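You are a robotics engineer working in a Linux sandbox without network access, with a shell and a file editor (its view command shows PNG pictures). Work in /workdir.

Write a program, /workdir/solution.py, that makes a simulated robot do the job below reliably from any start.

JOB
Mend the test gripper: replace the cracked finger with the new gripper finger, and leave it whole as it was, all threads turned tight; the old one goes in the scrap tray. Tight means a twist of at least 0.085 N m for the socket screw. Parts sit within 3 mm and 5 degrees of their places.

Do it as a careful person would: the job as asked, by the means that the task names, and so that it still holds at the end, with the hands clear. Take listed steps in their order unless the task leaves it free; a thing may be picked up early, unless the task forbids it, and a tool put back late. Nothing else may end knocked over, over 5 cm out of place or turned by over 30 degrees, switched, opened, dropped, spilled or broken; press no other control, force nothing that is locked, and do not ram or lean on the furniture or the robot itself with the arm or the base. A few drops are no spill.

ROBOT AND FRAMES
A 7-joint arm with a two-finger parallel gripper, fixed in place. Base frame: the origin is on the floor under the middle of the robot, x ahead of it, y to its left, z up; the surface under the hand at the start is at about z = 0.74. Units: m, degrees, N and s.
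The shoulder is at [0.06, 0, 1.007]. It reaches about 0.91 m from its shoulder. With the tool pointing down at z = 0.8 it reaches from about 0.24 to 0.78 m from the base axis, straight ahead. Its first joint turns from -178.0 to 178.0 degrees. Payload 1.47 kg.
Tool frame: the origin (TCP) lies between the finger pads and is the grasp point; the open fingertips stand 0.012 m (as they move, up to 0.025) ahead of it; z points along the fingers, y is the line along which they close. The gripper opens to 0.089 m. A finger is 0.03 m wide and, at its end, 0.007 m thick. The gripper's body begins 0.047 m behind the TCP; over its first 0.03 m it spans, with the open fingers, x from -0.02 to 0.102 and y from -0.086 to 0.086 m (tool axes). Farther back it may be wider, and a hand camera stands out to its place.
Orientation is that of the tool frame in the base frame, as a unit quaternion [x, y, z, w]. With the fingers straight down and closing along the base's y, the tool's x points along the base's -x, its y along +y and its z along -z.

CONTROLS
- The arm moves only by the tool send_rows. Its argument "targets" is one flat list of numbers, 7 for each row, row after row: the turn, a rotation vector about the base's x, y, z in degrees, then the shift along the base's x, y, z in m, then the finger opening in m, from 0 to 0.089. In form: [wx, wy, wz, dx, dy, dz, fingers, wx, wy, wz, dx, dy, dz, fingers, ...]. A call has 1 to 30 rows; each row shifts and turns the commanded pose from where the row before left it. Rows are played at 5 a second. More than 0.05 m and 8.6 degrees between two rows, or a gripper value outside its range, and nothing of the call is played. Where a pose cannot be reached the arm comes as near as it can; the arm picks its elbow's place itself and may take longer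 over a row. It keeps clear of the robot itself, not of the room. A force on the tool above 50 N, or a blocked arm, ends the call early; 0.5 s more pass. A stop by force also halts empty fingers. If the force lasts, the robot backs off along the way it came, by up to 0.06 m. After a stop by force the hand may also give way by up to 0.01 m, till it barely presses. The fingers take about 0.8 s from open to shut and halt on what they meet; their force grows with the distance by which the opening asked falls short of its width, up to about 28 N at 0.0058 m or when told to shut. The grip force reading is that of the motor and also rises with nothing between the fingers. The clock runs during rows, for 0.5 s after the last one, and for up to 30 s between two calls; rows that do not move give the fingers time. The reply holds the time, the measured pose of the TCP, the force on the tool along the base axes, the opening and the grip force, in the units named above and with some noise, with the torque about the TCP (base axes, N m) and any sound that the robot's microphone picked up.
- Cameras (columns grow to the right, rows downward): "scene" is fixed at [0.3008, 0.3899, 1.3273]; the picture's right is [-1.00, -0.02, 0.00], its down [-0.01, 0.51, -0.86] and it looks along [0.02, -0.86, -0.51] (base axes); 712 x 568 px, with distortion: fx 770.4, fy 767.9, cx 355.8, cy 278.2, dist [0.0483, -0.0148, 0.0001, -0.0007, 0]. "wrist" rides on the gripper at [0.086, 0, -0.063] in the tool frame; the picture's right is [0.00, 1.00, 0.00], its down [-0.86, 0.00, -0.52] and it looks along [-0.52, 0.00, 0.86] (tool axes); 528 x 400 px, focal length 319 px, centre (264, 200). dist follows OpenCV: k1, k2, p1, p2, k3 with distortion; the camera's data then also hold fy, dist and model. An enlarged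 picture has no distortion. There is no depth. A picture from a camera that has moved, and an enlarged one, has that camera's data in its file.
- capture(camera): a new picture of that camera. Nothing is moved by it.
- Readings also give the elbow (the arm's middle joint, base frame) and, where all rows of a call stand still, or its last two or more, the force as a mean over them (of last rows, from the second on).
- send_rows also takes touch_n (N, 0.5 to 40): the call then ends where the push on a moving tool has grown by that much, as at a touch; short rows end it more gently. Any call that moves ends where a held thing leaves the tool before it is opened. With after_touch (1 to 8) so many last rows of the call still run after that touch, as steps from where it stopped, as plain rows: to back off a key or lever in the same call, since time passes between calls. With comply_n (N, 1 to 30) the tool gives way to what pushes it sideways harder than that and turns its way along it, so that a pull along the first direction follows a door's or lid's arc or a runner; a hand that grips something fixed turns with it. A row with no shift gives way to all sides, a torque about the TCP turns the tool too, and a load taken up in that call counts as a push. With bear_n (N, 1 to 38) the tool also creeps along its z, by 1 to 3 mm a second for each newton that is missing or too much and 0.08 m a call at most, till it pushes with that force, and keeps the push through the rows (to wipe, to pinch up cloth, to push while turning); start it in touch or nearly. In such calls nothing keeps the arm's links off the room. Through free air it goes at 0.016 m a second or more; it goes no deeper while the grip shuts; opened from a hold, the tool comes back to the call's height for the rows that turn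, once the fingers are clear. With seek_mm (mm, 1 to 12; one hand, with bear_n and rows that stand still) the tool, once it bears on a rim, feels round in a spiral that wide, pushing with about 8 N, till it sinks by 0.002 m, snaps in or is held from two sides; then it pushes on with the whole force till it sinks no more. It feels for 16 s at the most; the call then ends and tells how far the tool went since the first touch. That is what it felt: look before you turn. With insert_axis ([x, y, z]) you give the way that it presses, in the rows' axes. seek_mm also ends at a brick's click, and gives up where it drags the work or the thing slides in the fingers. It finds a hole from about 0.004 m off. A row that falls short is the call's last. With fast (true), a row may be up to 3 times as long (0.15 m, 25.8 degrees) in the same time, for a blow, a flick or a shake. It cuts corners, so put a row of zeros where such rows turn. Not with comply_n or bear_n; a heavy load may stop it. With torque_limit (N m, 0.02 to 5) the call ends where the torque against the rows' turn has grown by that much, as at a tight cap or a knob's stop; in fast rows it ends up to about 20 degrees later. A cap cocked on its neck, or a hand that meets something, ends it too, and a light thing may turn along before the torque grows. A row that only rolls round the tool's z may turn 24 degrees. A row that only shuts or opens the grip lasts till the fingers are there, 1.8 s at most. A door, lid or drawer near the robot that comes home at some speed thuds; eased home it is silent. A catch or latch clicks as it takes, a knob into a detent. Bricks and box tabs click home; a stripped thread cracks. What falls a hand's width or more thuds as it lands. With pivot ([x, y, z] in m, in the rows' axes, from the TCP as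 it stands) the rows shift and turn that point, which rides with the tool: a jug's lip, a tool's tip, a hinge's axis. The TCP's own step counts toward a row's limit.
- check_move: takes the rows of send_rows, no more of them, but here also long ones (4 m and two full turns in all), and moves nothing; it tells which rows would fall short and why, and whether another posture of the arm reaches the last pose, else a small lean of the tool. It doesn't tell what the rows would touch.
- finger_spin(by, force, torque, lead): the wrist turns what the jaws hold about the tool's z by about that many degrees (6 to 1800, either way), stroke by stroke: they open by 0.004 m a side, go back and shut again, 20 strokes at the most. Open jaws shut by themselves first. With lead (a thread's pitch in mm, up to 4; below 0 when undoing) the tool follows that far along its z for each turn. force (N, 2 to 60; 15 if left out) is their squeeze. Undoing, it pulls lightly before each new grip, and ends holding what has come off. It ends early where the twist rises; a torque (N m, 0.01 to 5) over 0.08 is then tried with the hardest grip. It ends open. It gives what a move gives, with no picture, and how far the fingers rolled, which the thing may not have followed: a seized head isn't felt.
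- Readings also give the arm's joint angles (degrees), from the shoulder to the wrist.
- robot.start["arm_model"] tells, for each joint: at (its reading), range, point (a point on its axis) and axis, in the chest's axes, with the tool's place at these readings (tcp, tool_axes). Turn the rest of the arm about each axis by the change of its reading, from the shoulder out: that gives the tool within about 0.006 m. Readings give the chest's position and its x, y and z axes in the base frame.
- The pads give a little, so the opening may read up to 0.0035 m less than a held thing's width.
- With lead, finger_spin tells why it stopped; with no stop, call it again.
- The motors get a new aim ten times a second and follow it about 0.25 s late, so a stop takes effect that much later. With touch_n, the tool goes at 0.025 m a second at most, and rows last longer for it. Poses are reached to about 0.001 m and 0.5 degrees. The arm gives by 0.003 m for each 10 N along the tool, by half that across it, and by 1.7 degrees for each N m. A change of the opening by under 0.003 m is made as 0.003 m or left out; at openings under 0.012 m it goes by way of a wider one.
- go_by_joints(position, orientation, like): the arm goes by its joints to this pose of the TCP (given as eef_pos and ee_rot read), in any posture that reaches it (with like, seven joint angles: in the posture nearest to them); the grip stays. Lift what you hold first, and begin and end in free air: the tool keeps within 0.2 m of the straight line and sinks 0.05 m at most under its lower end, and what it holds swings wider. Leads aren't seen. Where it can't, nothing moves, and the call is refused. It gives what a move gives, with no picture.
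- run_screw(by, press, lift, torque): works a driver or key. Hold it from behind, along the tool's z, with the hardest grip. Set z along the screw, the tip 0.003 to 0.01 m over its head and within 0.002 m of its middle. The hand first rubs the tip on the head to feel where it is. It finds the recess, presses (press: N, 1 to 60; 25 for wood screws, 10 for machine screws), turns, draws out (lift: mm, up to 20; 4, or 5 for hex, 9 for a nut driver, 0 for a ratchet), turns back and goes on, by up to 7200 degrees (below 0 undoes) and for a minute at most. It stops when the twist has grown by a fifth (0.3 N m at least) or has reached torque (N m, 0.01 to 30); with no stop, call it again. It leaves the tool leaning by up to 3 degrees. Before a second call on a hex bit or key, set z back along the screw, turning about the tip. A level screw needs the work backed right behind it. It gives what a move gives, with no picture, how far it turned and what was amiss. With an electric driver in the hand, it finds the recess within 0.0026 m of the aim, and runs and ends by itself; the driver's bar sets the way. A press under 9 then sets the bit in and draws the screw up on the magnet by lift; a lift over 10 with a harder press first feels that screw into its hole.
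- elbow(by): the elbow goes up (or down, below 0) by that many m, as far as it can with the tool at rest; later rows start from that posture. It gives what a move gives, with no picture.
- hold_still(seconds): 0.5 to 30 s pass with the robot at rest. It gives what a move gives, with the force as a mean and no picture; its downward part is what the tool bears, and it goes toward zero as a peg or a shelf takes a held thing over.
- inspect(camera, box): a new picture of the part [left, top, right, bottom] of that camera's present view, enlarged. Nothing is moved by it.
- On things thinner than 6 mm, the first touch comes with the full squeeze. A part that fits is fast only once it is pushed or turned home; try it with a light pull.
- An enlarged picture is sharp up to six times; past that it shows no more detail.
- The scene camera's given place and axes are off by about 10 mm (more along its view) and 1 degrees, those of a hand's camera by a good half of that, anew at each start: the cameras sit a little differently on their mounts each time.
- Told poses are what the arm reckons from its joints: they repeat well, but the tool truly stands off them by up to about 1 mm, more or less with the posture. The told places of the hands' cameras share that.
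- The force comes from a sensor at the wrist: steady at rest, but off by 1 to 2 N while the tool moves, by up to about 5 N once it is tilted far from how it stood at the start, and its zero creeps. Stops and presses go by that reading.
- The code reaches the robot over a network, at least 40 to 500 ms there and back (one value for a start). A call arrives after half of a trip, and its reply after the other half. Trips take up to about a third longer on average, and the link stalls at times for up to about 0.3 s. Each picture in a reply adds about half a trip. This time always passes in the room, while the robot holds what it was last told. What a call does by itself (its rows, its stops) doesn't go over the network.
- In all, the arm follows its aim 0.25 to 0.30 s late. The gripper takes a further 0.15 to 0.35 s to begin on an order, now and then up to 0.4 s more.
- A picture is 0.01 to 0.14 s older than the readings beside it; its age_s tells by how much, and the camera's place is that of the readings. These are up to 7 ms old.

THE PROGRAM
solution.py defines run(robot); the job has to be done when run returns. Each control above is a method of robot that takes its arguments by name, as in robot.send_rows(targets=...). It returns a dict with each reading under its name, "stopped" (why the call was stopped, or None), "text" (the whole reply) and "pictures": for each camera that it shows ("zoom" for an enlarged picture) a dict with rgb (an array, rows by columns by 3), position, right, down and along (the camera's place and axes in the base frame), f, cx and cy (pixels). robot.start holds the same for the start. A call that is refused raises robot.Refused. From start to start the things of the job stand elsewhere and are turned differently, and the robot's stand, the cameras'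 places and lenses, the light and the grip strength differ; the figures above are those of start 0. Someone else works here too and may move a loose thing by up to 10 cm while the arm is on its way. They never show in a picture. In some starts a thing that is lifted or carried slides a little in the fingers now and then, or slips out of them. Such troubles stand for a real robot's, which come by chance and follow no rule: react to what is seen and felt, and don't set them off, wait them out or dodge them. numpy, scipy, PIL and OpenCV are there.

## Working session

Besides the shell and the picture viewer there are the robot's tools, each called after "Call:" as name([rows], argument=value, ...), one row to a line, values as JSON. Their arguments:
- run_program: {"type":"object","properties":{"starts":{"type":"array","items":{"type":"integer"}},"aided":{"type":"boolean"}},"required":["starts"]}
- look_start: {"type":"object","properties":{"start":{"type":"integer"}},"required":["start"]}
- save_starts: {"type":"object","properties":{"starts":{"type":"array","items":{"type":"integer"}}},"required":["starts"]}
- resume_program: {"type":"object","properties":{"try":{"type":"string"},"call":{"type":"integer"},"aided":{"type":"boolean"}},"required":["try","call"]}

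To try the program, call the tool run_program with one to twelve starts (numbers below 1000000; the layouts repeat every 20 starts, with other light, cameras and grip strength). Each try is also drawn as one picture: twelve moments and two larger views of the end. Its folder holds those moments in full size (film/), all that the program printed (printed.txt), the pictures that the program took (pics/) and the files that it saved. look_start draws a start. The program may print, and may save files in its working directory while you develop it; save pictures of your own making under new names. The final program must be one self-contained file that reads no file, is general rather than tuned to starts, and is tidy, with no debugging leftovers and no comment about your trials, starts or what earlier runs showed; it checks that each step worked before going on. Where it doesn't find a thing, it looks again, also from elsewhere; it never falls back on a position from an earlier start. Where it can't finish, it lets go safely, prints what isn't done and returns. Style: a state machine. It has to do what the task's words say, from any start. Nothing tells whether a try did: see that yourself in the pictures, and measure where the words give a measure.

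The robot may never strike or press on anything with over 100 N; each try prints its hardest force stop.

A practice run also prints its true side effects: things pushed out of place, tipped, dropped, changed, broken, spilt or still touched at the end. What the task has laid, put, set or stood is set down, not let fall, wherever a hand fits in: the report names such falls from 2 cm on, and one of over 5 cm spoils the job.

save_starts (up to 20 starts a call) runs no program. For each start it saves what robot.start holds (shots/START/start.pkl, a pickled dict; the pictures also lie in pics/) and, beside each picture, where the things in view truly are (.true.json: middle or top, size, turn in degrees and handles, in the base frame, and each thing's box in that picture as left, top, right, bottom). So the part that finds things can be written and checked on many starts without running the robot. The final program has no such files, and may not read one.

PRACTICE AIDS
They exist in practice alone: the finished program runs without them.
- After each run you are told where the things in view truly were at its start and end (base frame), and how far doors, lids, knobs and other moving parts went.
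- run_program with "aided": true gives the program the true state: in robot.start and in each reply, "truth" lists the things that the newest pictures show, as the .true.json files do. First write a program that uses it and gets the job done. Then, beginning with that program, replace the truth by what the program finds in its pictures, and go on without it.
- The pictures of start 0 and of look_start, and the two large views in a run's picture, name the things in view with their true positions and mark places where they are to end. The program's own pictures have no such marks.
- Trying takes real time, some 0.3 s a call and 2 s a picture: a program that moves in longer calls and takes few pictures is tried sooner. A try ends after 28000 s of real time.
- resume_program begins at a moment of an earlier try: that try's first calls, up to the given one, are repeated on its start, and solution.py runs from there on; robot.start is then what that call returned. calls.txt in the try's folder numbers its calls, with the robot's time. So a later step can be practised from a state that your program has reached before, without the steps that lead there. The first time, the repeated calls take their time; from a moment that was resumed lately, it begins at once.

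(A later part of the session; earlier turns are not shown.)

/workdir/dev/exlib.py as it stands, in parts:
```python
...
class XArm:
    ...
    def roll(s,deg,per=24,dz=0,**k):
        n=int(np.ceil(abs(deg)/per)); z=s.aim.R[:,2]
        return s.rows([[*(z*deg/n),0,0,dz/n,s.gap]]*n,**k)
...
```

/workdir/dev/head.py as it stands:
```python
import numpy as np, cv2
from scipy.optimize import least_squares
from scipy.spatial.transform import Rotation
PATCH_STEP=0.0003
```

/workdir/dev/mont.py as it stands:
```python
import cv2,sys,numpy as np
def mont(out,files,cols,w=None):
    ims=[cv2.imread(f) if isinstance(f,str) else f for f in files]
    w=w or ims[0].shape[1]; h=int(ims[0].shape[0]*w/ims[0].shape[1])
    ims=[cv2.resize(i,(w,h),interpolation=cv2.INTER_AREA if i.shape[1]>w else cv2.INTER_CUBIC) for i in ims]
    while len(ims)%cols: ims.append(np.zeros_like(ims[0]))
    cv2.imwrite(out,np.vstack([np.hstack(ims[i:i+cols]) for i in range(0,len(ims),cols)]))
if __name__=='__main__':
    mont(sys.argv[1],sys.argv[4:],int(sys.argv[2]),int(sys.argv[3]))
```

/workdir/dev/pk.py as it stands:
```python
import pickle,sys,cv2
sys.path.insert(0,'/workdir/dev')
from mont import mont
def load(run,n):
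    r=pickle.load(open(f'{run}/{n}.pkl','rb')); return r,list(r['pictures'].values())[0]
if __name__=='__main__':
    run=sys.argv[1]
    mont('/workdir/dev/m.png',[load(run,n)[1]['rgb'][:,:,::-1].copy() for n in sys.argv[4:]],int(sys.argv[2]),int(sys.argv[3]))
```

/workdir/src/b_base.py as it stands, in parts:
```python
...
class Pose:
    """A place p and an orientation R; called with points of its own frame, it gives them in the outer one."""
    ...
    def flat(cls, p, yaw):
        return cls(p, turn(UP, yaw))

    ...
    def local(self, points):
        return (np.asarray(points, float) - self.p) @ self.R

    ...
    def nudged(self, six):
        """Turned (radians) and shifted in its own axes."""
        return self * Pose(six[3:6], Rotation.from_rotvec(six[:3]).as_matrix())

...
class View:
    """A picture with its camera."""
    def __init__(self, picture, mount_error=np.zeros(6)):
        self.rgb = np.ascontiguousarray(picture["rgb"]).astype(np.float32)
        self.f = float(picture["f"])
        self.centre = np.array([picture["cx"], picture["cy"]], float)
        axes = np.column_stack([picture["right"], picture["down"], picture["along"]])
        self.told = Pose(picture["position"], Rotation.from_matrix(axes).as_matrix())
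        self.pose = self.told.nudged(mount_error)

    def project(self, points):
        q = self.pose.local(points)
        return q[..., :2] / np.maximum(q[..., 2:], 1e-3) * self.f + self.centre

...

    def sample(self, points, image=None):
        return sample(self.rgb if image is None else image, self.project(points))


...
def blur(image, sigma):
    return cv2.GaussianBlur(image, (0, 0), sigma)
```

Call:
run_program(starts=[0,2,8,16,18,13], aided=true)

```text
start 0: the program ran to its end; ended at 133 s after 95 calls; force stops 0; side effects: none; picture: runs/008_start0/film.png
truly, at the start (base frame, m): gripper finger middle [0.125, -0.36, 0.75], turned -2.0 degrees; socket screw middle [0.301, -0.462, 0.773], turned -135.0 degrees; socket screw middle [0.282, -0.443, 0.773], turned -135.0 degrees; cracked finger middle [0.267, -0.425, 0.778], turned -135.0 degrees; scrap top [0.421, -0.293, 0.744], turned -135.0 degrees; scrap tray middle [0.421, -0.293, 0.754], turned -135.0 degrees; leaflet middle [0.552, -0.541, 0.873], turned -131.0 degrees; plug-in relay middle [0.513, -0.152, 0.758], turned -135.0 degrees; plug-in relay middle [0.561, -0.2, 0.758], turned -135.0 degrees; hex key middle [0.206, -0.653, 0.797], turned -123.0 degrees; processor card middle [0.616, -0.265, 0.776], turned -135.0 degrees; motor driver middle [0.477, -0.074, 0.753], turned -135.0 degrees
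truly, at the end (base frame, m): gripper finger middle [0.124, -0.36, 0.75], turned 0.0 degrees; socket screw middle [0.301, -0.462, 0.773], turned -135.0 degrees; socket screw middle [0.282, -0.443, 0.773], turned -134.0 degrees; cracked finger middle [0.267, -0.425, 0.778], turned -135.0 degrees; scrap top [0.421, -0.293, 0.744], turned -135.0 degrees; hex key middle [0.165, -0.269, 0.748], turned 158.0 degrees; scrap tray middle [0.421, -0.293, 0.754], turned -135.0 degrees; tool block middle [0.222, -0.632, 0.756], turned -123.0 degrees; leaflet middle [0.552, -0.541, 0.873], turned -131.0 degrees; plug-in relay middle [0.561, -0.2, 0.758], turned -135.0 degrees; plug-in relay middle [0.513, -0.152, 0.758], turned -135.0 degrees; processor card middle [0.616, -0.265, 0.776], turned -135.0 degrees; card stand middle [0.617, -0.267, 0.748], turned -135.0 degrees; motor driver middle [0.477, -0.074, 0.753], turned -135.0 degrees
cal [-3.6  1.8 -1.3  4.9 -0.1  6.4] z 0.7925 worst 0.16
screw [-13.61   0.8  783.  ] 0.44
screw [ 12.38   0.79 783.  ] 0.43
tip [ 7.32 -0.33 93.7 ]
0 [ 0.7  0.1 -0.3] 0.1 > [ 1.7  8.1 -0.2] [0.1, 0.7, 4.5] 0.0 75 
1 [ 0.4 -0.  -0.4] 0.0 > [ 2.2  8.5 -0.5] [0.1, 0.8, 4.9] -0.01 75 
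2 [ 0.8  1.  -0.5] 0.4 > [ 2.2  9.5 -0.2] [0.4, -0.1, 3.9] -0.02 75 
3 [-1.2  0.4 -5.5] 0.0 > [-0.2  8.4 -6.4] [-0.8, 2.1, 5.8] -0.02 75 
4 [ 0.2 -1.5 -0.5] 0.4 > [ 1.8  6.8 -0.4] [-0.7, -0.5, 6.2] -0.01 75 
5 [-0.6  0.8 -5.5] -0.3 > [ 0.2  9.2 -6.4] [-0.4, 1.8, 5.3] -0.01 75 
0.0 -0.01 -0.01 -0.02 -0.01 [-0.06, 0.09, -0.02] [-0.3, -0.6, 4.1] [-12.6   4.1  -6.4]
90
[0.4, 0.0, 0.1] 0.0

start 2: the program crashed; ended at 48 s after 38 calls; force stops 0; side effects: none; picture: runs/008_start2/film.png
truly, at the start (base frame, m): gripper finger middle [0.43, 0.16, 0.75], turned 113.0 degrees; socket screw middle [0.426, 0.336, 0.773], turned -45.0 degrees; socket screw middle [0.408, 0.317, 0.773], turned -45.0 degrees; cracked finger middle [0.389, 0.302, 0.778], turned -45.0 degrees; scrap top [0.258, 0.456, 0.744], turned -45.0 degrees; hex key middle [0.572, 0.228, 0.797], turned -14.0 degrees; tool block middle [0.548, 0.235, 0.756], turned -14.0 degrees; scrap tray middle [0.258, 0.456, 0.754], turned -45.0 degrees
truly, at the end (base frame, m): gripper finger middle [0.43, 0.16, 0.75], turned 113.0 degrees; socket screw middle [0.426, 0.336, 0.773], turned -45.0 degrees; socket screw middle [0.408, 0.317, 0.773], turned -45.0 degrees; cracked finger middle [0.389, 0.302, 0.778], turned -45.0 degrees; scrap top [0.258, 0.456, 0.744], turned -45.0 degrees; hex key middle [0.592, 0.224, 0.797], turned -21.0 degrees; tool block middle [0.569, 0.241, 0.756], turned -37.0 degrees; leaflet middle [0.618, 0.587, 0.873], turned -44.0 degrees; scrap tray middle [0.258, 0.456, 0.754], turned -45.0 degrees
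cal [-3.5 14.5  4.8 -3.   0.9 -0.3] z 0.7917 worst 0.14
screw [-1.289e+01 -9.000e-02  7.830e+02] 0.49
screw [ 1.283e+01 -9.000e-02  7.830e+02] 0.48
Traceback (most recent call last):
  File "solution.py", line 282, in run
    a.move(K+[0,0,0.036],step=0.012); a.shot('k6'); tip=tip_in_hand(a,'k6z',zt); print('tip',np.round(tip*1000,2))
                                                        ~~~~~~~~~~~^^^^^^^^^^^^
  File "solution.py", line 271, in tip_in_hand
    n,lab,st,_=cv2.connectedComponentsWithStats(m.astype(np.uint8)); k=np.bincount(lab[5][lab[5]>0]).argmax(); m=lab==k
                                                                       ~~~~~~~~~~~~~~~~~~~~~~~~~~~~~~~~~~~~^^
ValueError: attempt to get argmax of an empty sequence

start 8: the program ran to its end; ended at 103 s after 95 calls; force stops 0; side effects: none; picture: runs/008_start8/film.png
truly, at the start (base frame, m): gripper finger middle [0.373, -0.229, 0.75], turned -35.0 degrees; socket screw middle [0.489, -0.064, 0.773], turned -90.0 degrees; socket screw middle [0.463, -0.064, 0.773], turned -90.0 degrees; cracked finger middle [0.439, -0.061, 0.778], turned -90.0 degrees; scrap top [0.455, 0.14, 0.744], turned -90.0 degrees; hex key middle [0.499, -0.257, 0.797], turned -100.0 degrees; tool block middle [0.505, -0.232, 0.756], turned -100.0 degrees; scrap tray middle [0.455, 0.14, 0.754], turned -90.0 degrees
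truly, at the end (base frame, m): gripper finger middle [0.373, -0.229, 0.75], turned -35.0 degrees; socket screw middle [0.489, -0.064, 0.773], turned -90.0 degrees; socket screw middle [0.463, -0.064, 0.773], turned -90.0 degrees; cracked finger middle [0.439, -0.061, 0.778], turned -90.0 degrees; scrap top [0.455, 0.14, 0.744], turned -90.0 degrees; hex key middle [0.439, -0.026, 0.802], turned -99.0 degrees; tool block middle [0.506, -0.231, 0.756], turned -100.0 degrees; scrap tray middle [0.455, 0.14, 0.754], turned -90.0 degrees; leaflet middle [0.779, -0.094, 0.873], turned -89.0 degrees; plug-in relay middle [0.488, 0.305, 0.758], turned -90.0 degrees; processor card middle [0.572, 0.298, 0.776], turned -90.0 degrees; card stand middle [0.575, 0.298, 0.748], turned -90.0 degrees
cal [ -6.9 -11.5  -1.8  -0.4  -0.4  12.7] z 0.7934 worst 0.18
screw [-1.215e+01 -1.600e-01  7.830e+02] 0.45
screw [ 1.39e+01 -1.50e-01  7.83e+02] 0.45
tip [ 8.02  0.36 92.9 ]
0 [-0.6  0.2  1.1] 0.1 > [2.  9.9 1.1] [-0.9, 0.4, 4.1] -0.03 75 
1 [-0.2  0.3  1.4] 0.5 > [1.8 9.9 1.2] [-1.3, -0.1, 4.7] -0.02 75 
2 [-0.8  0.4  1.4] 0.7 > [ 1.6 10.4  1.2] [-1.0, 0.3, 4.7] -0.01 75 
3 [-2.1  0.5  1.3] 1.0 > [ 0.6 10.5  1.4] [-0.3, -0.3, 5.7] 0.0 75 
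4 [-0.4  0.   1.1] -0.2 > [1.3 9.5 1.3] [-0.7, 0.3, 3.4] -0.01 75 
5 [0.7 0.4 1.3] 0.4 > [ 2.2 10.4  1.3] [-1.2, 0.9, 5.8] -0.02 75 
-0.02 -0.02 -0.02 -0.02 -0.01 [0.01, 0.16, -0.02] [-1.7, -0.2, 5.4] [-12.5   7.2   1. ]
139
[-0.1, -0.6, -0.3] 0.0

start 16: the program ran to its end; ended at 124 s after 95 calls; force stops 0; side effects: none; picture: runs/008_start16/film.png
truly, at the start (base frame, m): gripper finger middle [0.412, -0.358, 0.75], turned 2.0 degrees; socket screw middle [0.489, -0.164, 0.773], turned -90.0 degrees; socket screw middle [0.463, -0.164, 0.773], turned -90.0 degrees; cracked finger middle [0.439, -0.161, 0.778], turned -90.0 degrees; scrap top [0.455, 0.04, 0.744], turned -90.0 degrees; plug-in relay middle [0.42, 0.205, 0.758], turned -90.0 degrees; plug-in relay middle [0.488, 0.205, 0.758], turned -90.0 degrees; processor card middle [0.572, 0.198, 0.776], turned -90.0 degrees; motor driver middle [0.34, 0.235, 0.753], turned -90.0 degrees; motor driver middle [0.34, 0.305, 0.755], turned -90.0 degrees; scrap tray middle [0.455, 0.04, 0.754], turned -90.0 degrees; card stand middle [0.575, 0.198, 0.748], turned -90.0 degrees; motor driver middle [0.34, 0.375, 0.753], turned -90.0 degrees; motor driver middle [0.34, 0.445, 0.755], turned -90.0 degrees
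truly, at the end (base frame, m): gripper finger middle [0.412, -0.358, 0.75], turned 2.0 degrees; socket screw middle [0.489, -0.164, 0.773], turned -90.0 degrees; socket screw middle [0.463, -0.164, 0.773], turned -90.0 degrees; cracked finger middle [0.439, -0.162, 0.778], turned -90.0 degrees; scrap top [0.455, 0.04, 0.744], turned -90.0 degrees; hex key middle [0.521, -0.23, 0.791], turned 90.0 degrees; tool block middle [0.56, -0.327, 0.756], turned -95.0 degrees; scrap tray middle [0.455, 0.04, 0.754], turned -90.0 degrees; leaflet middle [0.765, -0.062, 0.873], turned -84.0 degrees; plug-in relay middle [0.488, 0.205, 0.758], turned -90.0 degrees; plug-in relay middle [0.42, 0.205, 0.758], turned -90.0 degrees; processor card middle [0.572, 0.198, 0.776], turned -90.0 degrees; card stand middle [0.575, 0.198, 0.748], turned -90.0 degrees
cal [-7.9  6.5 -1.8 -4.2 -1.6 -5.1] z 0.792 worst 0.15
screw [-1.329e+01  2.100e-01  7.830e+02] 0.49
screw [1.255e+01 3.000e-01 7.830e+02] 0.48
tip [ 7.49 -0.51 93.6 ]
0 [ 1.3 -0.3  4.4] 0.4 > [1.3 8.3 4.4] [-0.4, 0.0, 4.3] -0.01 75 
1 [-0.1  0.6  1.2] 1.2 > [0.1 9.8 1.2] [-0.5, 0.4, 4.9] 0.0 75 
2 [-0.6 -0.1  0.7] 0.1 > [0.3 9.7 0.7] [-0.1, 0.3, 4.1] 0.0 75 
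3 [-1.7  0.3  0.7] 0.3 > [-0.2  9.   0.5] [-0.7, -0.1, 4.4] 0.0 75 
4 [-0.9 -0.4  0.8] 0.9 > [-0.8  8.1  0.7] [-1.5, -0.5, 4.7] 0.01 75 
5 [0.1 0.1 0.6] 0.4 > [-0.2  8.9  0.8] [-1.9, 0.5, 4.8] -0.01 75 
-0.01 -0.01 0.0 0.0 -0.01 [0.1, 0.04, 0.02] [-0.8, 1.1, 4.1] [-13.9   5.    0.3]
180
[-0.4, 0.0, 0.1] 0.0

start 18: the program ran to its end; ended at 117 s after 95 calls; force stops 0; side effects: none; picture: runs/008_start18/film.png
truly, at the start (base frame, m): gripper finger middle [0.404, -0.292, 0.75], turned -139.0 degrees; socket screw middle [0.489, -0.164, 0.773], turned -90.0 degrees; socket screw middle [0.463, -0.164, 0.773], turned -90.0 degrees; cracked finger middle [0.439, -0.161, 0.778], turned -90.0 degrees; scrap top [0.455, 0.04, 0.744], turned -90.0 degrees; hex key middle [0.524, -0.367, 0.797], turned -78.0 degrees; tool block middle [0.521, -0.341, 0.756], turned -78.0 degrees; leaflet middle [0.751, -0.103, 0.873], turned -100.0 degrees; scrap tray middle [0.455, 0.04, 0.754], turned -90.0 degrees
truly, at the end (base frame, m): gripper finger middle [0.404, -0.292, 0.75], turned -139.0 degrees; socket screw middle [0.489, -0.164, 0.773], turned -90.0 degrees; socket screw middle [0.463, -0.164, 0.773], turned -89.0 degrees; cracked finger middle [0.439, -0.161, 0.778], turned -90.0 degrees; scrap top [0.455, 0.04, 0.744], turned -90.0 degrees; hex key middle [0.479, -0.16, 0.807], turned 85.0 degrees; tool block middle [0.521, -0.341, 0.756], turned -78.0 degrees; scrap tray middle [0.455, 0.04, 0.754], turned -90.0 degrees; leaflet middle [0.751, -0.103, 0.873], turned -100.0 degrees; plug-in relay middle [0.488, 0.205, 0.758], turned -90.0 degrees; plug-in relay middle [0.42, 0.205, 0.758], turned -90.0 degrees; processor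 card middle [0.572, 0.198, 0.776], turned -90.0 degrees; card stand middle [0.575, 0.198, 0.748], turned -90.0 degrees; motor driver middle [0.34, 0.235, 0.753], turned -90.0 degrees
cal [-3.   6.5  2.   2.5  4.2 -2.7] z 0.7918 worst 0.17
screw [-1.22e+01 -3.10e-01  7.83e+02] 0.46
screw [ 1.36e+01 -3.00e-01  7.83e+02] 0.46
tip [ 7.69  0.59 93.1 ]
0 [ 0.9  0.9 -0.1] 0.4 > [ 2.3  8.2 -0. ] [0.0, 0.1, 4.6] -0.01 75 
1 [ 1.3 -0.3  0.1] 0.7 > [4.  7.8 0. ] [0.2, -0.1, 3.9] -0.01 75 
2 [-1.9  1.6 -5.9] 0.3 > [ 1.8 10.7 -6.1] [0.5, 1.5, 4.1] 0.01 75 
3 [-0.5 -0.7 -0. ] 0.6 > [ 2.   8.3 -0. ] [-0.2, -0.5, 4.9] -0.01 75 
4 [ 0.1 -0.9 -0.1] 0.8 > [2.4 7.1 0.1] [0.1, 0.2, 4.6] -0.02 75 
5 [0.5 0.3 0.1] 0.5 > [ 2.5  9.1 -0.2] [-0.8, -0.5, 5.0] -0.01 75 
0.0 0.0 0.01 0.01 0.0 [0.01, 0.02, 0.01] [0.1, -0.1, -0.3] [-12.9   7.7  -2.1]
70
[0.4, -0.1, 0.5] 0.0

start 13: the program ran to its end; ended at 122 s after 95 calls; force stops 0; side effects: none; picture: runs/008_start13/film.png
truly, at the start (base frame, m): gripper finger middle [0.316, 0.329, 0.75], turned 6.0 degrees; socket screw middle [0.214, 0.489, 0.773], turned 0.0 degrees; socket screw middle [0.214, 0.463, 0.773], turned 0.0 degrees; cracked finger middle [0.212, 0.439, 0.778], turned 0.0 degrees; scrap top [0.01, 0.455, 0.744], turned 0.0 degrees; hex key middle [0.392, 0.576, 0.797], turned 5.0 degrees; tool block middle [0.366, 0.576, 0.756], turned 5.0 degrees
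truly, at the end (base frame, m): gripper finger middle [0.316, 0.329, 0.75], turned 6.0 degrees; socket screw middle [0.214, 0.489, 0.773], turned 0.0 degrees; socket screw middle [0.214, 0.463, 0.773], turned 3.0 degrees; cracked finger middle [0.212, 0.439, 0.778], turned 0.0 degrees; scrap top [0.01, 0.455, 0.744], turned 0.0 degrees; hex key middle [0.325, 0.536, 0.748], turned -16.0 degrees; tool block middle [0.367, 0.576, 0.756], turned 4.0 degrees; scrap tray middle [0.01, 0.455, 0.754], turned 0.0 degrees; leaflet middle [0.27, 0.762, 0.873], turned -6.0 degrees; processor card middle [-0.148, 0.573, 0.776], turned 0.0 degrees
cal [-0.2 -7.6 -8.5  0.6  5.  10.6] z 0.7919 worst 0.12
screw [-1.304e+01  7.400e-01  7.830e+02] 0.49
screw [1.283e+01 7.700e-01 7.830e+02] 0.5
tip [ 6.64  0.31 93.  ]
0 [ 0.5 -0.3 -0.4] 0.7 > [ 2.8  7.6 -0.1] [0.0, -0.5, 5.1] -0.01 75 
1 [ 1.1  0.  -0.2] 0.6 > [ 3.6  7.5 -0.2] [-0.3, -0.7, 5.3] -0.01 75 
2 [ 0.4 -0.4 -0.3] 0.4 > [ 2.1  7.1 -0.4] [0.5, -0.6, 5.3] -0.02 75 
3 [-2.3  0.1 -4.3] -0.3 > [-0.7  7.7 -6.2] [-0.4, -0.6, 3.6] -0.02 75 
4 [ 0.4 -0.9 -0.3] 0.7 > [ 2.5  6.  -0.5] [-0.1, -1.1, 6.4] -0.01 75 
5 [ 0.6 -0.  -0.2] 0.7 > [ 2.3  7.7 -0.5] [-0.5, 0.1, 4.7] 0.0 75 
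-0.02 -0.01 -0.01 -0.01 -0.02 [-0.08, -0.02, -0.01] [0.1, -0.9, 6.8] [-9.6  4.1 -0.4]
83
[0.0, -0.1, 0.2] 0.0
```

```bash
cd /workdir; python3 dev/pk.py runs/008_start18 4 400 k0 kz0 kz1 kz2 kz3 k4 k5 k6 k6z k7 sc0 sc1 scr t0 u0 t2; python3 - <<'E'
import json
for l in open('/workdir/runs/008_start18/log.jsonl'):
    e=json.loads(l); r=e['reply']
    k=[t for t in r.get('truth',[]) if t['name']=='hex key']
    if k and 'eef_pos' in r and 24<e['n']<48: print(e['n'],r['eef_pos'],r['finger_gap'],{a:k[0][a] for a in k[0] if a not in('name','box')})
E
```

```text
25 [0.524, -0.3667, 0.909] 0.0888 {'centre': [0.524, -0.367, 0.797], 'size': [0.016, 0.056, 0.102], 'yaw': -78.0, 'tilt': 2, 'foot_top_z': [0.745, 0.849], 'handles': [[0.523, -0.367, 0.839]]}
28 [0.5241, -0.3667, 0.8995] 0.0888 {'centre': [0.524, -0.367, 0.797], 'size': [0.016, 0.056, 0.102], 'yaw': -78.0, 'tilt': 2, 'foot_top_z': [0.745, 0.849], 'handles': [[0.523, -0.367, 0.839]]}
31 [0.5236, -0.3672, 0.8685] 0.0404 {'centre': [0.524, -0.367, 0.797], 'size': [0.016, 0.056, 0.102], 'yaw': -78.0, 'tilt': 2, 'foot_top_z': [0.745, 0.849], 'handles': [[0.523, -0.367, 0.839]]}
32 [0.5243, -0.367, 0.8396] 0.0404 {'centre': [0.524, -0.367, 0.797], 'size': [0.016, 0.056, 0.102], 'yaw': -78.0, 'tilt': 2, 'foot_top_z': [0.745, 0.849], 'handles': [[0.523, -0.367, 0.839]]}
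34 [0.5239, -0.3671, 0.8391] 0.0156 {'centre': [0.524, -0.367, 0.797], 'size': [0.016, 0.056, 0.102], 'yaw': -78.0, 'tilt': 2, 'foot_top_z': [0.745, 0.849], 'handles': [[0.523, -0.367, 0.839]]}
36 [0.5237, -0.367, 0.8748] 0.0156 {'centre': [0.524, -0.367, 0.833], 'size': [0.016, 0.056, 0.102], 'yaw': -78.0, 'tilt': 2, 'foot_top_z': [0.781, 0.885], 'handles': [[0.523, -0.367, 0.875]]}
39 [0.524, -0.3672, 0.8988] 0.0156 {'centre': [0.525, -0.367, 0.857], 'size': [0.016, 0.056, 0.102], 'yaw': -78.0, 'tilt': 2, 'foot_top_z': [0.805, 0.909], 'handles': [[0.523, -0.367, 0.899]]}
40 [0.4561, -0.1642, 0.8978] 0.0156 {'centre': [0.457, -0.164, 0.855], 'size': [0.016, 0.056, 0.102], 'yaw': -90.0, 'tilt': 2, 'foot_top_z': [0.804, 0.907], 'handles': [[0.455, -0.164, 0.897]]}
43 [0.4566, -0.1634, 0.8976] 0.0156 {'centre': [0.457, -0.164, 0.855], 'size': [0.016, 0.056, 0.102], 'yaw': -180.0, 'tilt': 2, 'foot_top_z': [0.804, 0.907], 'handles': [[0.457, -0.162, 0.897]]}
45 [0.4564, -0.1643, 0.8973] 0.0156 {'centre': [0.457, -0.164, 0.855], 'size': [0.016, 0.056, 0.102], 'yaw': -90.0, 'tilt': 2, 'foot_top_z': [0.803, 0.907], 'handles': [[0.456, -0.164, 0.897]]}
46 [0.4581, -0.1582, 0.8793] 0.0156 {'centre': [0.459, -0.158, 0.837], 'size': [0.016, 0.056, 0.102], 'yaw': -130.0, 'tilt': 2, 'foot_top_z': [0.785, 0.889], 'handles': [[0.457, -0.158, 0.879]]}
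47 [0.4591, -0.1578, 0.877] 0.0156 {'centre': [0.459, -0.158, 0.835], 'size': [0.016, 0.056, 0.102], 'yaw': -130.0, 'tilt': 2, 'foot_top_z': [0.783, 0.887], 'handles': [[0.458, -0.157, 0.877]]}
```

View /workdir/dev/m.png

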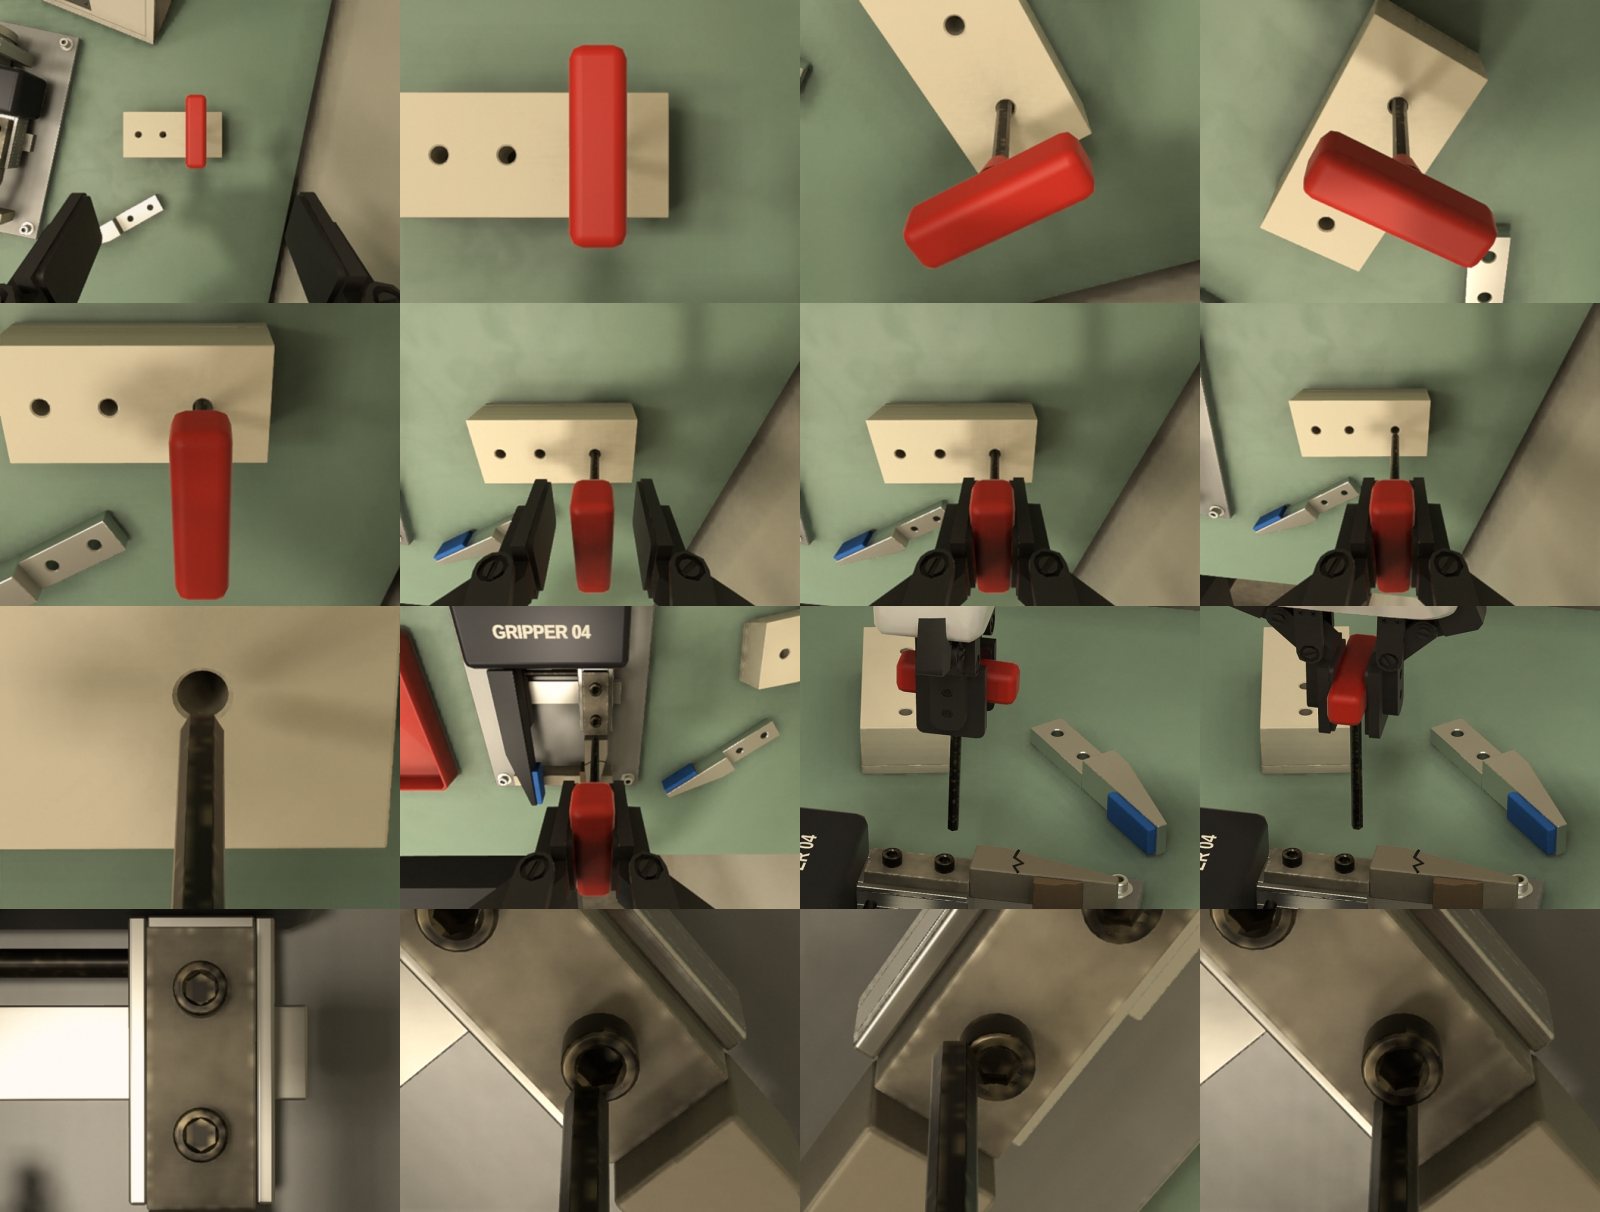

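```bash
cd /workdir; cat > src/d_fit.py <<'E'

# ---------------------------------------------------------------- fitting shapes to pictures

def box(x, y, z):
    return np.array([[a, b, c] for a in x for b in y for c in z], float)


def prism(radius, z, sides=24, at=(0.0, 0.0), start=0.0):
    angles = np.radians(start + np.arange(sides) * 360.0 / sides)
    return np.array([[at[0] + radius * np.cos(a), at[1] + radius * np.sin(a), c] for c in z for a in angles])


def rounded_box(half, radius, z):
    angles = np.radians([0, 30, 60, 90])
    corner = np.array([[np.cos(a) * np.cos(b), np.sin(a) * np.cos(b), np.sin(b)] for a in angles for b in angles])
    corner = np.array(half) - radius + radius * corner
    return np.concatenate([corner * signs for signs in box((-1, 1), (-1, 1), (-1, 1))]) + [0, 0, z]


def cue(view, name):
    """An image that is high on things of that look."""
    if name not in view.cues:
        r, g, b = np.moveaxis(np.log(blur(view.rgb, 0.8) + 12), -1, 0)
        view.cues[name] = {
            "red": lambda: r - g,
            "blue": lambda: b - r,
            "dark": lambda: -(r + g + b) / 3,
            "pale": lambda: (r + g + b) / 6 + r - g,
            "metal": lambda: np.dstack([2 * (r - g), b - g, (r + g + b) / 6]),
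        }[name]()
    return view.cues[name]


def outline(view, pose, parts, spacing=4.0):
    """Points along the shape's outline in a view: for each part its look, its points and their outward normals."""
    hulls = []
    for _, corners in parts:
        pixels = view.project(pose(corners)).astype(np.float32)
        order = cv2.convexHull(pixels, returnPoints=False, clockwise=False).ravel()
        hulls.append((corners[order], pixels[order]))
    found = []
    for k, (corners, pixels) in enumerate(hulls):
        if parts[k][0] is None:
            continue
        sides = np.roll(pixels, -1, 0) - pixels
        lengths = np.linalg.norm(sides, axis=1) + 1e-6
        ends = np.cumsum(lengths)
        along = np.arange(spacing / 2, ends[-1], max(spacing, ends[-1] / 250))
        i = np.searchsorted(ends, along)
        share = (1 - (ends[i] - along) / lengths[i])[:, None]
        points = corners[i] * (1 - share) + np.roll(corners, -1, 0)[i] * share
        normals = np.column_stack([sides[i, 1], -sides[i, 0]]) / lengths[i, None]
        at = view.project(pose(points))
        keep = view.shows(at)
        for j, (_, other) in enumerate(hulls):
            if j != k and parts[k][0] != "hole" and parts[j][0] != "hole":
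                keep &= depth_inside(other, at) < -1.5
        found.append((parts[k][0], points[keep], normals[keep]))
    return found


def depth_inside(polygon, pixels):
    """How far pixels lie inside a convex polygon; below 0 outside."""
    sides = np.roll(polygon, -1, 0) - polygon
    normals = np.column_stack([-sides[:, 1], sides[:, 0]]) / (np.linalg.norm(sides, axis=1, keepdims=True) + 1e-9)
    return (pixels @ normals.T - (polygon * normals).sum(1)).min(1)


def find_edges(view, look, pixels, normals, reach):
    """Looks for an edge along each normal; gives how far out it lies (pixels) and how strong it is."""
    step = max(0.5, reach / 24)
    offsets = np.arange(-round(reach / step) - 3, round(reach / step) + 4) * step
    tangents = normals[:, ::-1] * [1, -1]
    image = cue(view, "dark" if look == "hole" else look)
    profile = sum(sample(image, (pixels + t * tangents)[:, None] + offsets[:, None] * normals[:, None])
                  for t in (-1.5, 0, 1.5)) / 3
    drop = profile[:, :-4] - profile[:, 4:]
    drop = np.linalg.norm(drop, axis=-1) if drop.ndim == 3 else drop
    offsets = offsets[2:-2]
    best = 1 + (drop * np.exp(-0.5 * (offsets / reach) ** 2))[:, 1:-1].argmax(1)
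    left, peak, right = (drop[np.arange(len(best)), best + d] for d in (-1, 0, 1))
    summit = (peak >= left) & (peak >= right)
    fine = np.clip(0.5 * (left - right) / np.minimum(left - 2 * peak + right, -1e-6), -0.5, 0.5)
    return offsets[best] + fine * step, np.where(summit, peak, 0.0)


def fit_shape(views, parts, place, count, reach, prior=None):
    """Moves a shape onto the edges that the views show.

    place(x) gives its pose for `count` numbers that start at 0, and prior(x) may add misfits in m. The edges are
    looked for within `reach` (m) at first. Gives the pose and the share of the outline that lies on edges.
    """
    x = np.zeros(count)
    spans = [reach, reach]
    while spans[-1] > 0.0008:
        spans.append(spans[-1] * 0.6)
    for span in spans:
        pose, seen = place(x), []
        for view in views:
            for look, points, normals in outline(view, pose, parts):
                if len(points):
                    pixel = np.median(view.pose.local(pose(points))[:, 2]) / view.f
                    at = view.project(pose(points))
                    out, strength = find_edges(view, look, at, normals, max(2.0, span / pixel))
                    weight = np.clip(strength / 0.08 - 0.3, 0, 1)
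                    seen.append((view, points, normals, (at * normals).sum(1) + out, weight, pixel))
        if not seen:
            return pose, 0.0

        def misfit(x):
            pose = place(x)
            return np.concatenate([((view.project(pose(points)) * normals).sum(1) - edge) * pixel
                                   for view, points, normals, edge, _, pixel in seen])

        def slopes(function):
            return np.column_stack([(function(x + d) - function(x)) / 1e-5 for d in np.eye(count) * 1e-5])

        weight = np.concatenate([s[4] for s in seen])
        off, slope = misfit(x), slopes(misfit)
        extra, extra_slope = (prior(x), slopes(prior)) if prior else (np.zeros(0), np.zeros((0, count)))
        change = np.zeros(count)
        for _ in range(6):
            w = weight / (1 + ((off + slope @ change) / (span / 4)) ** 2)
            normal = slope.T @ (slope * w[:, None]) + extra_slope.T @ extra_slope + 1e-5 * np.eye(count)
            change = -np.linalg.solve(normal, slope.T @ (w * off) + extra_slope.T @ extra)
        x = x + change
    limit = np.concatenate([np.full(len(s[1]), max(0.0004, 1.2 * s[5])) for s in seen])
    return place(x), float(np.mean((np.abs(misfit(x)) < limit) & (weight > 0.3)))
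E
python3 - <<'E'
import re
s=open('/workdir/src/b_base.py').read()
s=s.replace('''        self.pose = self.told.nudged(mount_error)
''','''        self.pose = self.told.nudged(mount_error)
        self.hidden = []
        self.cues = {}
''')
s=s.replace('''    def sample(self, points, image=None):''','''    def shows(self, pixels):
        """Which pixels lie in the picture, and not behind the hand."""
        inside = np.all((pixels > 3) & (pixels < np.array(self.rgb.shape[1::-1]) - 4), axis=-1)
        for polygon in self.hidden:
            inside &= depth_inside(polygon, pixels) < -2
        return inside

    def sample(self, points, image=None):''')
open('/workdir/src/b_base.py','w').write(s)
E
cat > dev/off.py <<'E'
# offline helpers
import glob,sys
for f in ['dev/head.py','src/b_base.py','src/c_cal.py','src/d_fit.py','dev/exlib.py']: exec(open('/workdir/'+f).read())
sys.path.insert(0,'/workdir/dev')
from mont import mont
def load(run,n,cal=None):
    r=pickle.load(open(f'{run}/{n}.pkl','rb')); cam,p=list(r['pictures'].items())[0]
    v=View(p,(r.get('cal',np.zeros(6)) if cal is None else cal) if p['position'][2]<1.25 else np.zeros(6))
    v.tool=Pose(*r['tool']) if 'tool' in r else None; v.gap=r.get('gap'); v.T={}
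    for t in r.get('truth') or []: v.T.setdefault(t['name'],[]).append(t)
    return v
def draw(v,pose=None,parts=(),k=2,crop=None):
    im=cv2.resize(np.clip(v.rgb[:,:,::-1],0,255).astype(np.uint8),None,fx=k,fy=k,interpolation=cv2.INTER_CUBIC)
    if pose is not None:
        for look,pts,n in outline(v,pose,parts):
            for q in v.project(pose(pts)) if len(pts) else []: cv2.circle(im,tuple(int(round((c+0.5)*k-0.5)) for c in q),1,(0,255,255),-1)
    for h in v.hidden: cv2.polylines(im,[np.int32((h+0.5)*k)],True,(255,0,255),1)
    return im
E
cat > dev/t4.py <<'E'
exec(open('/workdir/dev/off.py').read())
def key(h=0.010,r=0.003,L=0.092,a=0.028,b=0.008,s=0.00289):
    return [('red',rounded_box((a,b,h),r,0)),('dark',prism(s,(0,-L),6,start=30)),(None,prism(0.006,(-h,-h-0.012),12))]
ims=[]
for run in ['runs/008_start18','runs/008_start8','runs/008_start13']:
    V=[load(run,n) for n in('kz0','kz1','kz2','kz3','k4')]
    t=V[0].T['hex key'][0]; P=Pose.flat(t['handles'][0],t['yaw']+90)
    def cost(d,P,ret=False):
        parts=key(*d[:2],0.06,*d[2:]); Q,q=fit_shape(V,parts,P.nudged,6,0.0012)
        return Q,q
    P,q=fit_shape(V,key(L=0.06),P.nudged,6,0.004)
    best=None
    for h in(0.008,0.009,0.010):
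        for r in(0.003,0.004,0.005):
            Q,q=cost((h,r,0.028,0.008),P); e=[]
            for v in V:
                look,pts,n=outline(v,Q,key(h,r,0.06))[0]; o,s=find_edges(v,look,v.project(Q(pts)),n,4); e.append(o*v.pose.local(Q.p)[2]/v.f*1000)
            e=np.concatenate(e); print(h,r,round(q,3),np.round(Q.p,4),np.round(Q.R[:,2],3),'mean %.2f rms %.2f'%(e.mean(),np.sqrt(np.mean(np.clip(e,-1,1)**2))))
            if best is None or e.std()<best[0]: best=(e.std(),Q,h,r)
    ims+=[draw(v,best[1],key(best[2],best[3],0.06)) for v in V[:3]]
mont('dev/m.png',ims[:6],3,600)
E
python3 dev/t4.py
```

```text
0.008 0.003 0.427 [ 0.5233 -0.3676  0.838 ] [-0.032  0.002  0.999] mean -0.27 rms 0.39
0.008 0.004 0.577 [ 0.5235 -0.3675  0.8385] [-0.029  0.     1.   ] mean -0.09 rms 0.27
0.008 0.005 0.425 [ 0.5234 -0.3674  0.8374] [-0.028  0.005  1.   ] mean 0.23 rms 0.50
0.009 0.003 0.371 [ 0.5235 -0.3676  0.837 ] [-0.029  0.005  1.   ] mean -0.37 rms 0.52
0.009 0.004 0.472 [ 0.5233 -0.3676  0.8377] [-0.035  0.004  0.999] mean -0.24 rms 0.36
0.009 0.005 0.566 [ 0.5235 -0.3675  0.8384] [-0.026  0.001  1.   ] mean -0.06 rms 0.26
0.01 0.003 0.377 [ 0.5233 -0.3676  0.8359] [-0.033  0.002  0.999] mean -0.28 rms 0.47
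0.01 0.004 0.42 [ 0.5236 -0.3676  0.8367] [-0.029  0.007  1.   ] mean -0.29 rms 0.47
0.01 0.005 0.467 [ 0.5234 -0.3676  0.8375] [-0.031  0.003  1.   ] mean -0.20 rms 0.38
0.008 0.003 0.35 [ 0.4981 -0.2577  0.8387] [-0.026  0.012  1.   ] mean -0.25 rms 0.46
0.008 0.004 0.517 [ 0.4981 -0.2578  0.8393] [-0.026  0.01   1.   ] mean -0.05 rms 0.30
0.008 0.005 0.436 [ 0.4981 -0.2578  0.8384] [-0.026  0.011  1.   ] mean 0.21 rms 0.48
0.009 0.003 0.345 [ 0.498 -0.258  0.838] [-0.027  0.008  1.   ] mean -0.36 rms 0.54
0.009 0.004 0.4 [ 0.4981 -0.2578  0.8383] [-0.025  0.011  1.   ] mean -0.22 rms 0.47
0.009 0.005 0.514 [ 0.4981 -0.2579  0.8393] [-0.025  0.008  1.   ] mean -0.03 rms 0.28
0.01 0.003 0.347 [ 0.498  -0.258   0.8371] [-0.029  0.007  1.   ] mean -0.27 rms 0.49
0.01 0.004 0.388 [ 0.4981 -0.258   0.8377] [-0.026  0.007  1.   ] mean -0.31 rms 0.50
0.01 0.005 0.416 [ 0.4981 -0.2579  0.8386] [-0.026  0.008  1.   ] mean -0.21 rms 0.42
0.008 0.003 0.459 [0.3924 0.5745 0.8385] [-0.005 -0.035  0.999] mean -0.24 rms 0.37
0.008 0.004 0.568 [0.3923 0.5747 0.8391] [-0.003 -0.026  1.   ] mean -0.06 rms 0.26
0.008 0.005 0.445 [0.3922 0.575  0.8379] [-0.006 -0.022  1.   ] mean 0.22 rms 0.50
0.009 0.003 0.419 [0.3924 0.5744 0.8375] [-0.004 -0.035  0.999] mean -0.35 rms 0.50
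0.009 0.004 0.469 [0.3924 0.5745 0.8383] [-0.006 -0.035  0.999] mean -0.21 rms 0.33
0.009 0.005 0.593 [0.3923 0.5747 0.839 ] [-0.003 -0.027  1.   ] mean -0.02 rms 0.26
0.01 0.003 0.372 [0.3924 0.5746 0.8365] [-0.006 -0.036  0.999] mean -0.29 rms 0.47
0.01 0.004 0.476 [0.3923 0.5747 0.8372] [-0.005 -0.029  1.   ] mean -0.30 rms 0.46
0.01 0.005 0.501 [0.3923 0.5746 0.838 ] [-0.004 -0.03   1.   ] mean -0.16 rms 0.35
```

View /workdir/dev/m.png

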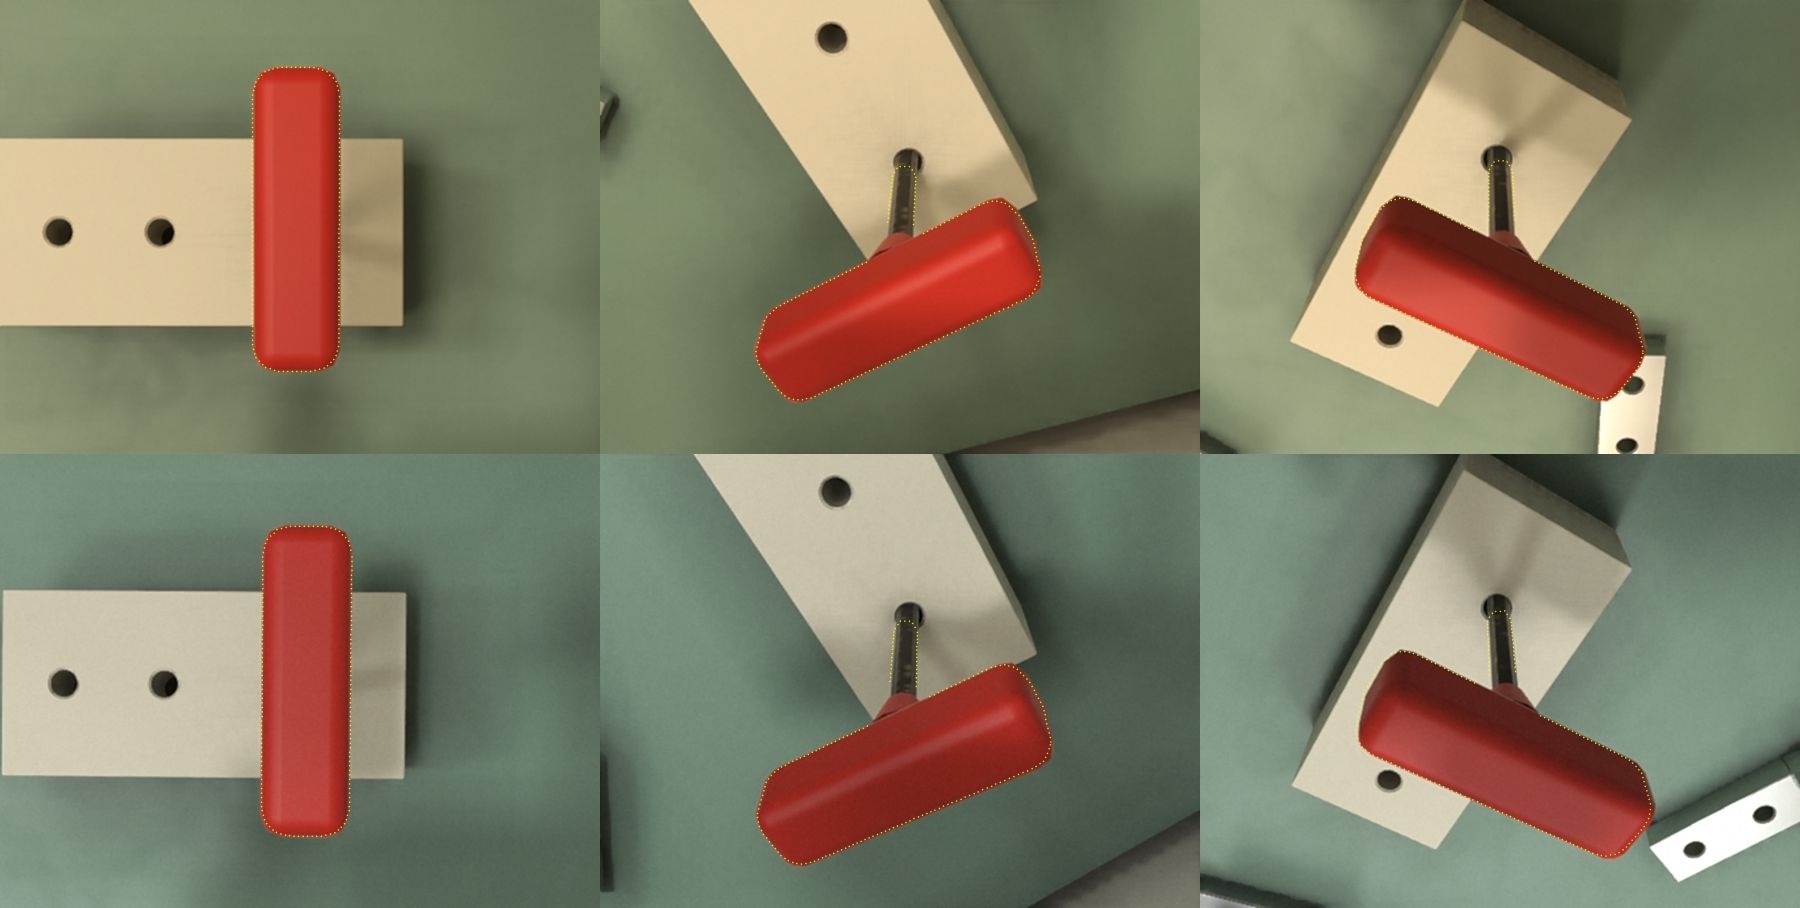

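```bash
cd /workdir; python3 - <<'E'
s=open('/workdir/src/d_fit.py').read()
a=s.index('def cue(view'); b=s.index('def outline(')
s=s[:a]+'''def cue(rgb, look):
    """A measure that is high on things of that look."""
    r, g, b = np.moveaxis(np.log(rgb + 12), -1, 0)
    if look == "metal":
        return np.stack([2 * (r - g), b - g, (r + g + b) / 6], -1)
    return {"red": r - g, "blue": b - r, "pale": (r + g + b) / 6 + r - g}.get(look, -(r + g + b) / 3)


'''+s[b:]
a=s.index('def find_edges('); b=s.index('def fit_shape(')
s=s[:a]+'''def find_edges(view, look, pixels, normals, reach):
    """Looks for an edge along each normal; gives how far out it lies (pixels) and how strong it is."""
    offsets = np.arange(-round(2 * reach) - 6, round(2 * reach) + 7) / 2
    tangents = normals[:, ::-1] * [1, -1]
    profile = sum(sample(view.rgb, (pixels + t * tangents)[:, None] + offsets[:, None] * normals[:, None])
                  for t in (-2, -1, 0, 1, 2)) / 5
    measure = cue(profile, look)
    drop = (measure[:, :-6] + measure[:, 1:-5] - measure[:, 5:-1] - measure[:, 6:]) / 2
    drop = np.linalg.norm(drop, axis=-1) if drop.ndim == 3 else drop
    offsets = offsets[3:-3]
    summit = (drop >= np.roll(drop, 1, 1)) & (drop >= np.roll(drop, -1, 1)) & (np.abs(offsets) <= reach)
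    best = (drop * summit * np.exp(-0.5 * (offsets / reach) ** 2)).argmax(1)
    rows = np.arange(len(best))
    steep = np.linalg.norm(profile[:, 5:-1] - profile[:, 1:-5], axis=-1) * (np.abs(offsets - offsets[best, None]) < 2)
    steep = np.clip(steep - 0.6 * steep.max(1, keepdims=True), 0, None) + 1e-9
    return steep @ offsets / steep.sum(1), (drop * summit)[rows, best]


'''+s[b:]
open('/workdir/src/d_fit.py','w').write(s)
s=open('/workdir/src/b_base.py').read()
s=s.replace("        self.cues = {}\n","")
open('/workdir/src/b_base.py','w').write(s)
E
cat > dev/t4.py <<'E'
exec(open('/workdir/dev/off.py').read())
def rb(half,radius,ang):
    angles=np.radians(ang)
    corner = np.array([[np.cos(a) * np.cos(b), np.sin(a) * np.cos(b), np.sin(b)] for a in angles for b in angles])
    corner = np.array(half) - radius + radius * corner
    return np.concatenate([corner * signs for signs in box((-1, 1), (-1, 1), (-1, 1))])
def key(d,ang): return [('red',rb(d[:3],d[3],ang)),(None,prism(0.00289,(0,-0.06),6,start=30)),(None,prism(0.007,(-0.009,-0.021),12))]
for run in ['runs/008_start18','runs/008_start8','runs/008_start13']:
  V=[load(run,n) for n in('kz0','kz1','kz2','kz3','k4')]
  t=V[0].T['hex key'][0]; P=Pose.flat(t['handles'][0],t['yaw']+90)
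  for ang in([0,45,90],[0,30,60,90],[0,22.5,45,67.5,90]):
    d=np.array([0.028,0.008,0.009,0.0045])
    P,q=fit_shape(V,key(d,ang),P.nudged,6,0.003)
    for it in range(3):
        E=[]
        for v in V:
            look,pts,n=outline(v,P,key(d,ang))[0]; at=v.project(P(pts)); o,s=find_edges(v,look,at,n,4); E.append((at+o[:,None]*n)[s>0.1])
        def res(x):
            Q=P.nudged(x[:6]); r=[]
            for v,e in zip(V,E):
                px=v.project(Q(rb(x[6:9],x[9],ang))).astype(np.float64); h=px[cv2.convexHull(px.astype(np.float32),returnPoints=False).ravel()]
                r.append(depth_inside(h,e)*v.pose.local(Q.p)[2]/v.f*1000)
            return np.concatenate(r)
        sol=least_squares(res,np.r_[np.zeros(6),d],x_scale=1e-3,loss='soft_l1',f_scale=0.2,diff_step=None); P=P.nudged(sol.x[:6]); d=sol.x[6:]
    print(len(ang),np.round(d*1000,2),np.round(P.p,4),np.round(P.R[:,2],3),'rms',np.round(np.median(np.abs(sol.fun))*1.48,3))
E
python3 dev/t4.py
```

```text
3 [27.84  7.84  8.93  3.76] [ 0.5235 -0.3675  0.8382] [-0.029 -0.008  1.   ] rms 0.187
4 [27.88  7.86  8.72  3.98] [ 0.5235 -0.3675  0.8383] [-0.027 -0.007  1.   ] rms 0.199
5 [27.87  7.86  8.86  4.16] [ 0.5235 -0.3675  0.8384] [-0.028 -0.006  1.   ] rms 0.188
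3 [27.91  7.88  8.83  3.81] [ 0.4981 -0.2579  0.8392] [-0.026  0.028  0.999] rms 0.164
4 [27.97  7.89  8.81  4.15] [ 0.4981 -0.2579  0.8394] [-0.022  0.032  0.999] rms 0.168
5 [27.94  7.89  8.89  4.25] [ 0.4981 -0.2579  0.8394] [-0.023  0.034  0.999] rms 0.162
3 [27.94  7.87  8.99  3.84] [0.3922 0.5748 0.8387] [ 0.01 -0.03  1.  ] rms 0.166
4 [28.01  7.89  8.83  4.15] [0.3922 0.5748 0.8388] [ 0.016 -0.026  1.   ] rms 0.176
5 [28.01  7.9   8.93  4.31] [0.3922 0.5748 0.8389] [ 0.019 -0.027  0.999] rms 0.178
```

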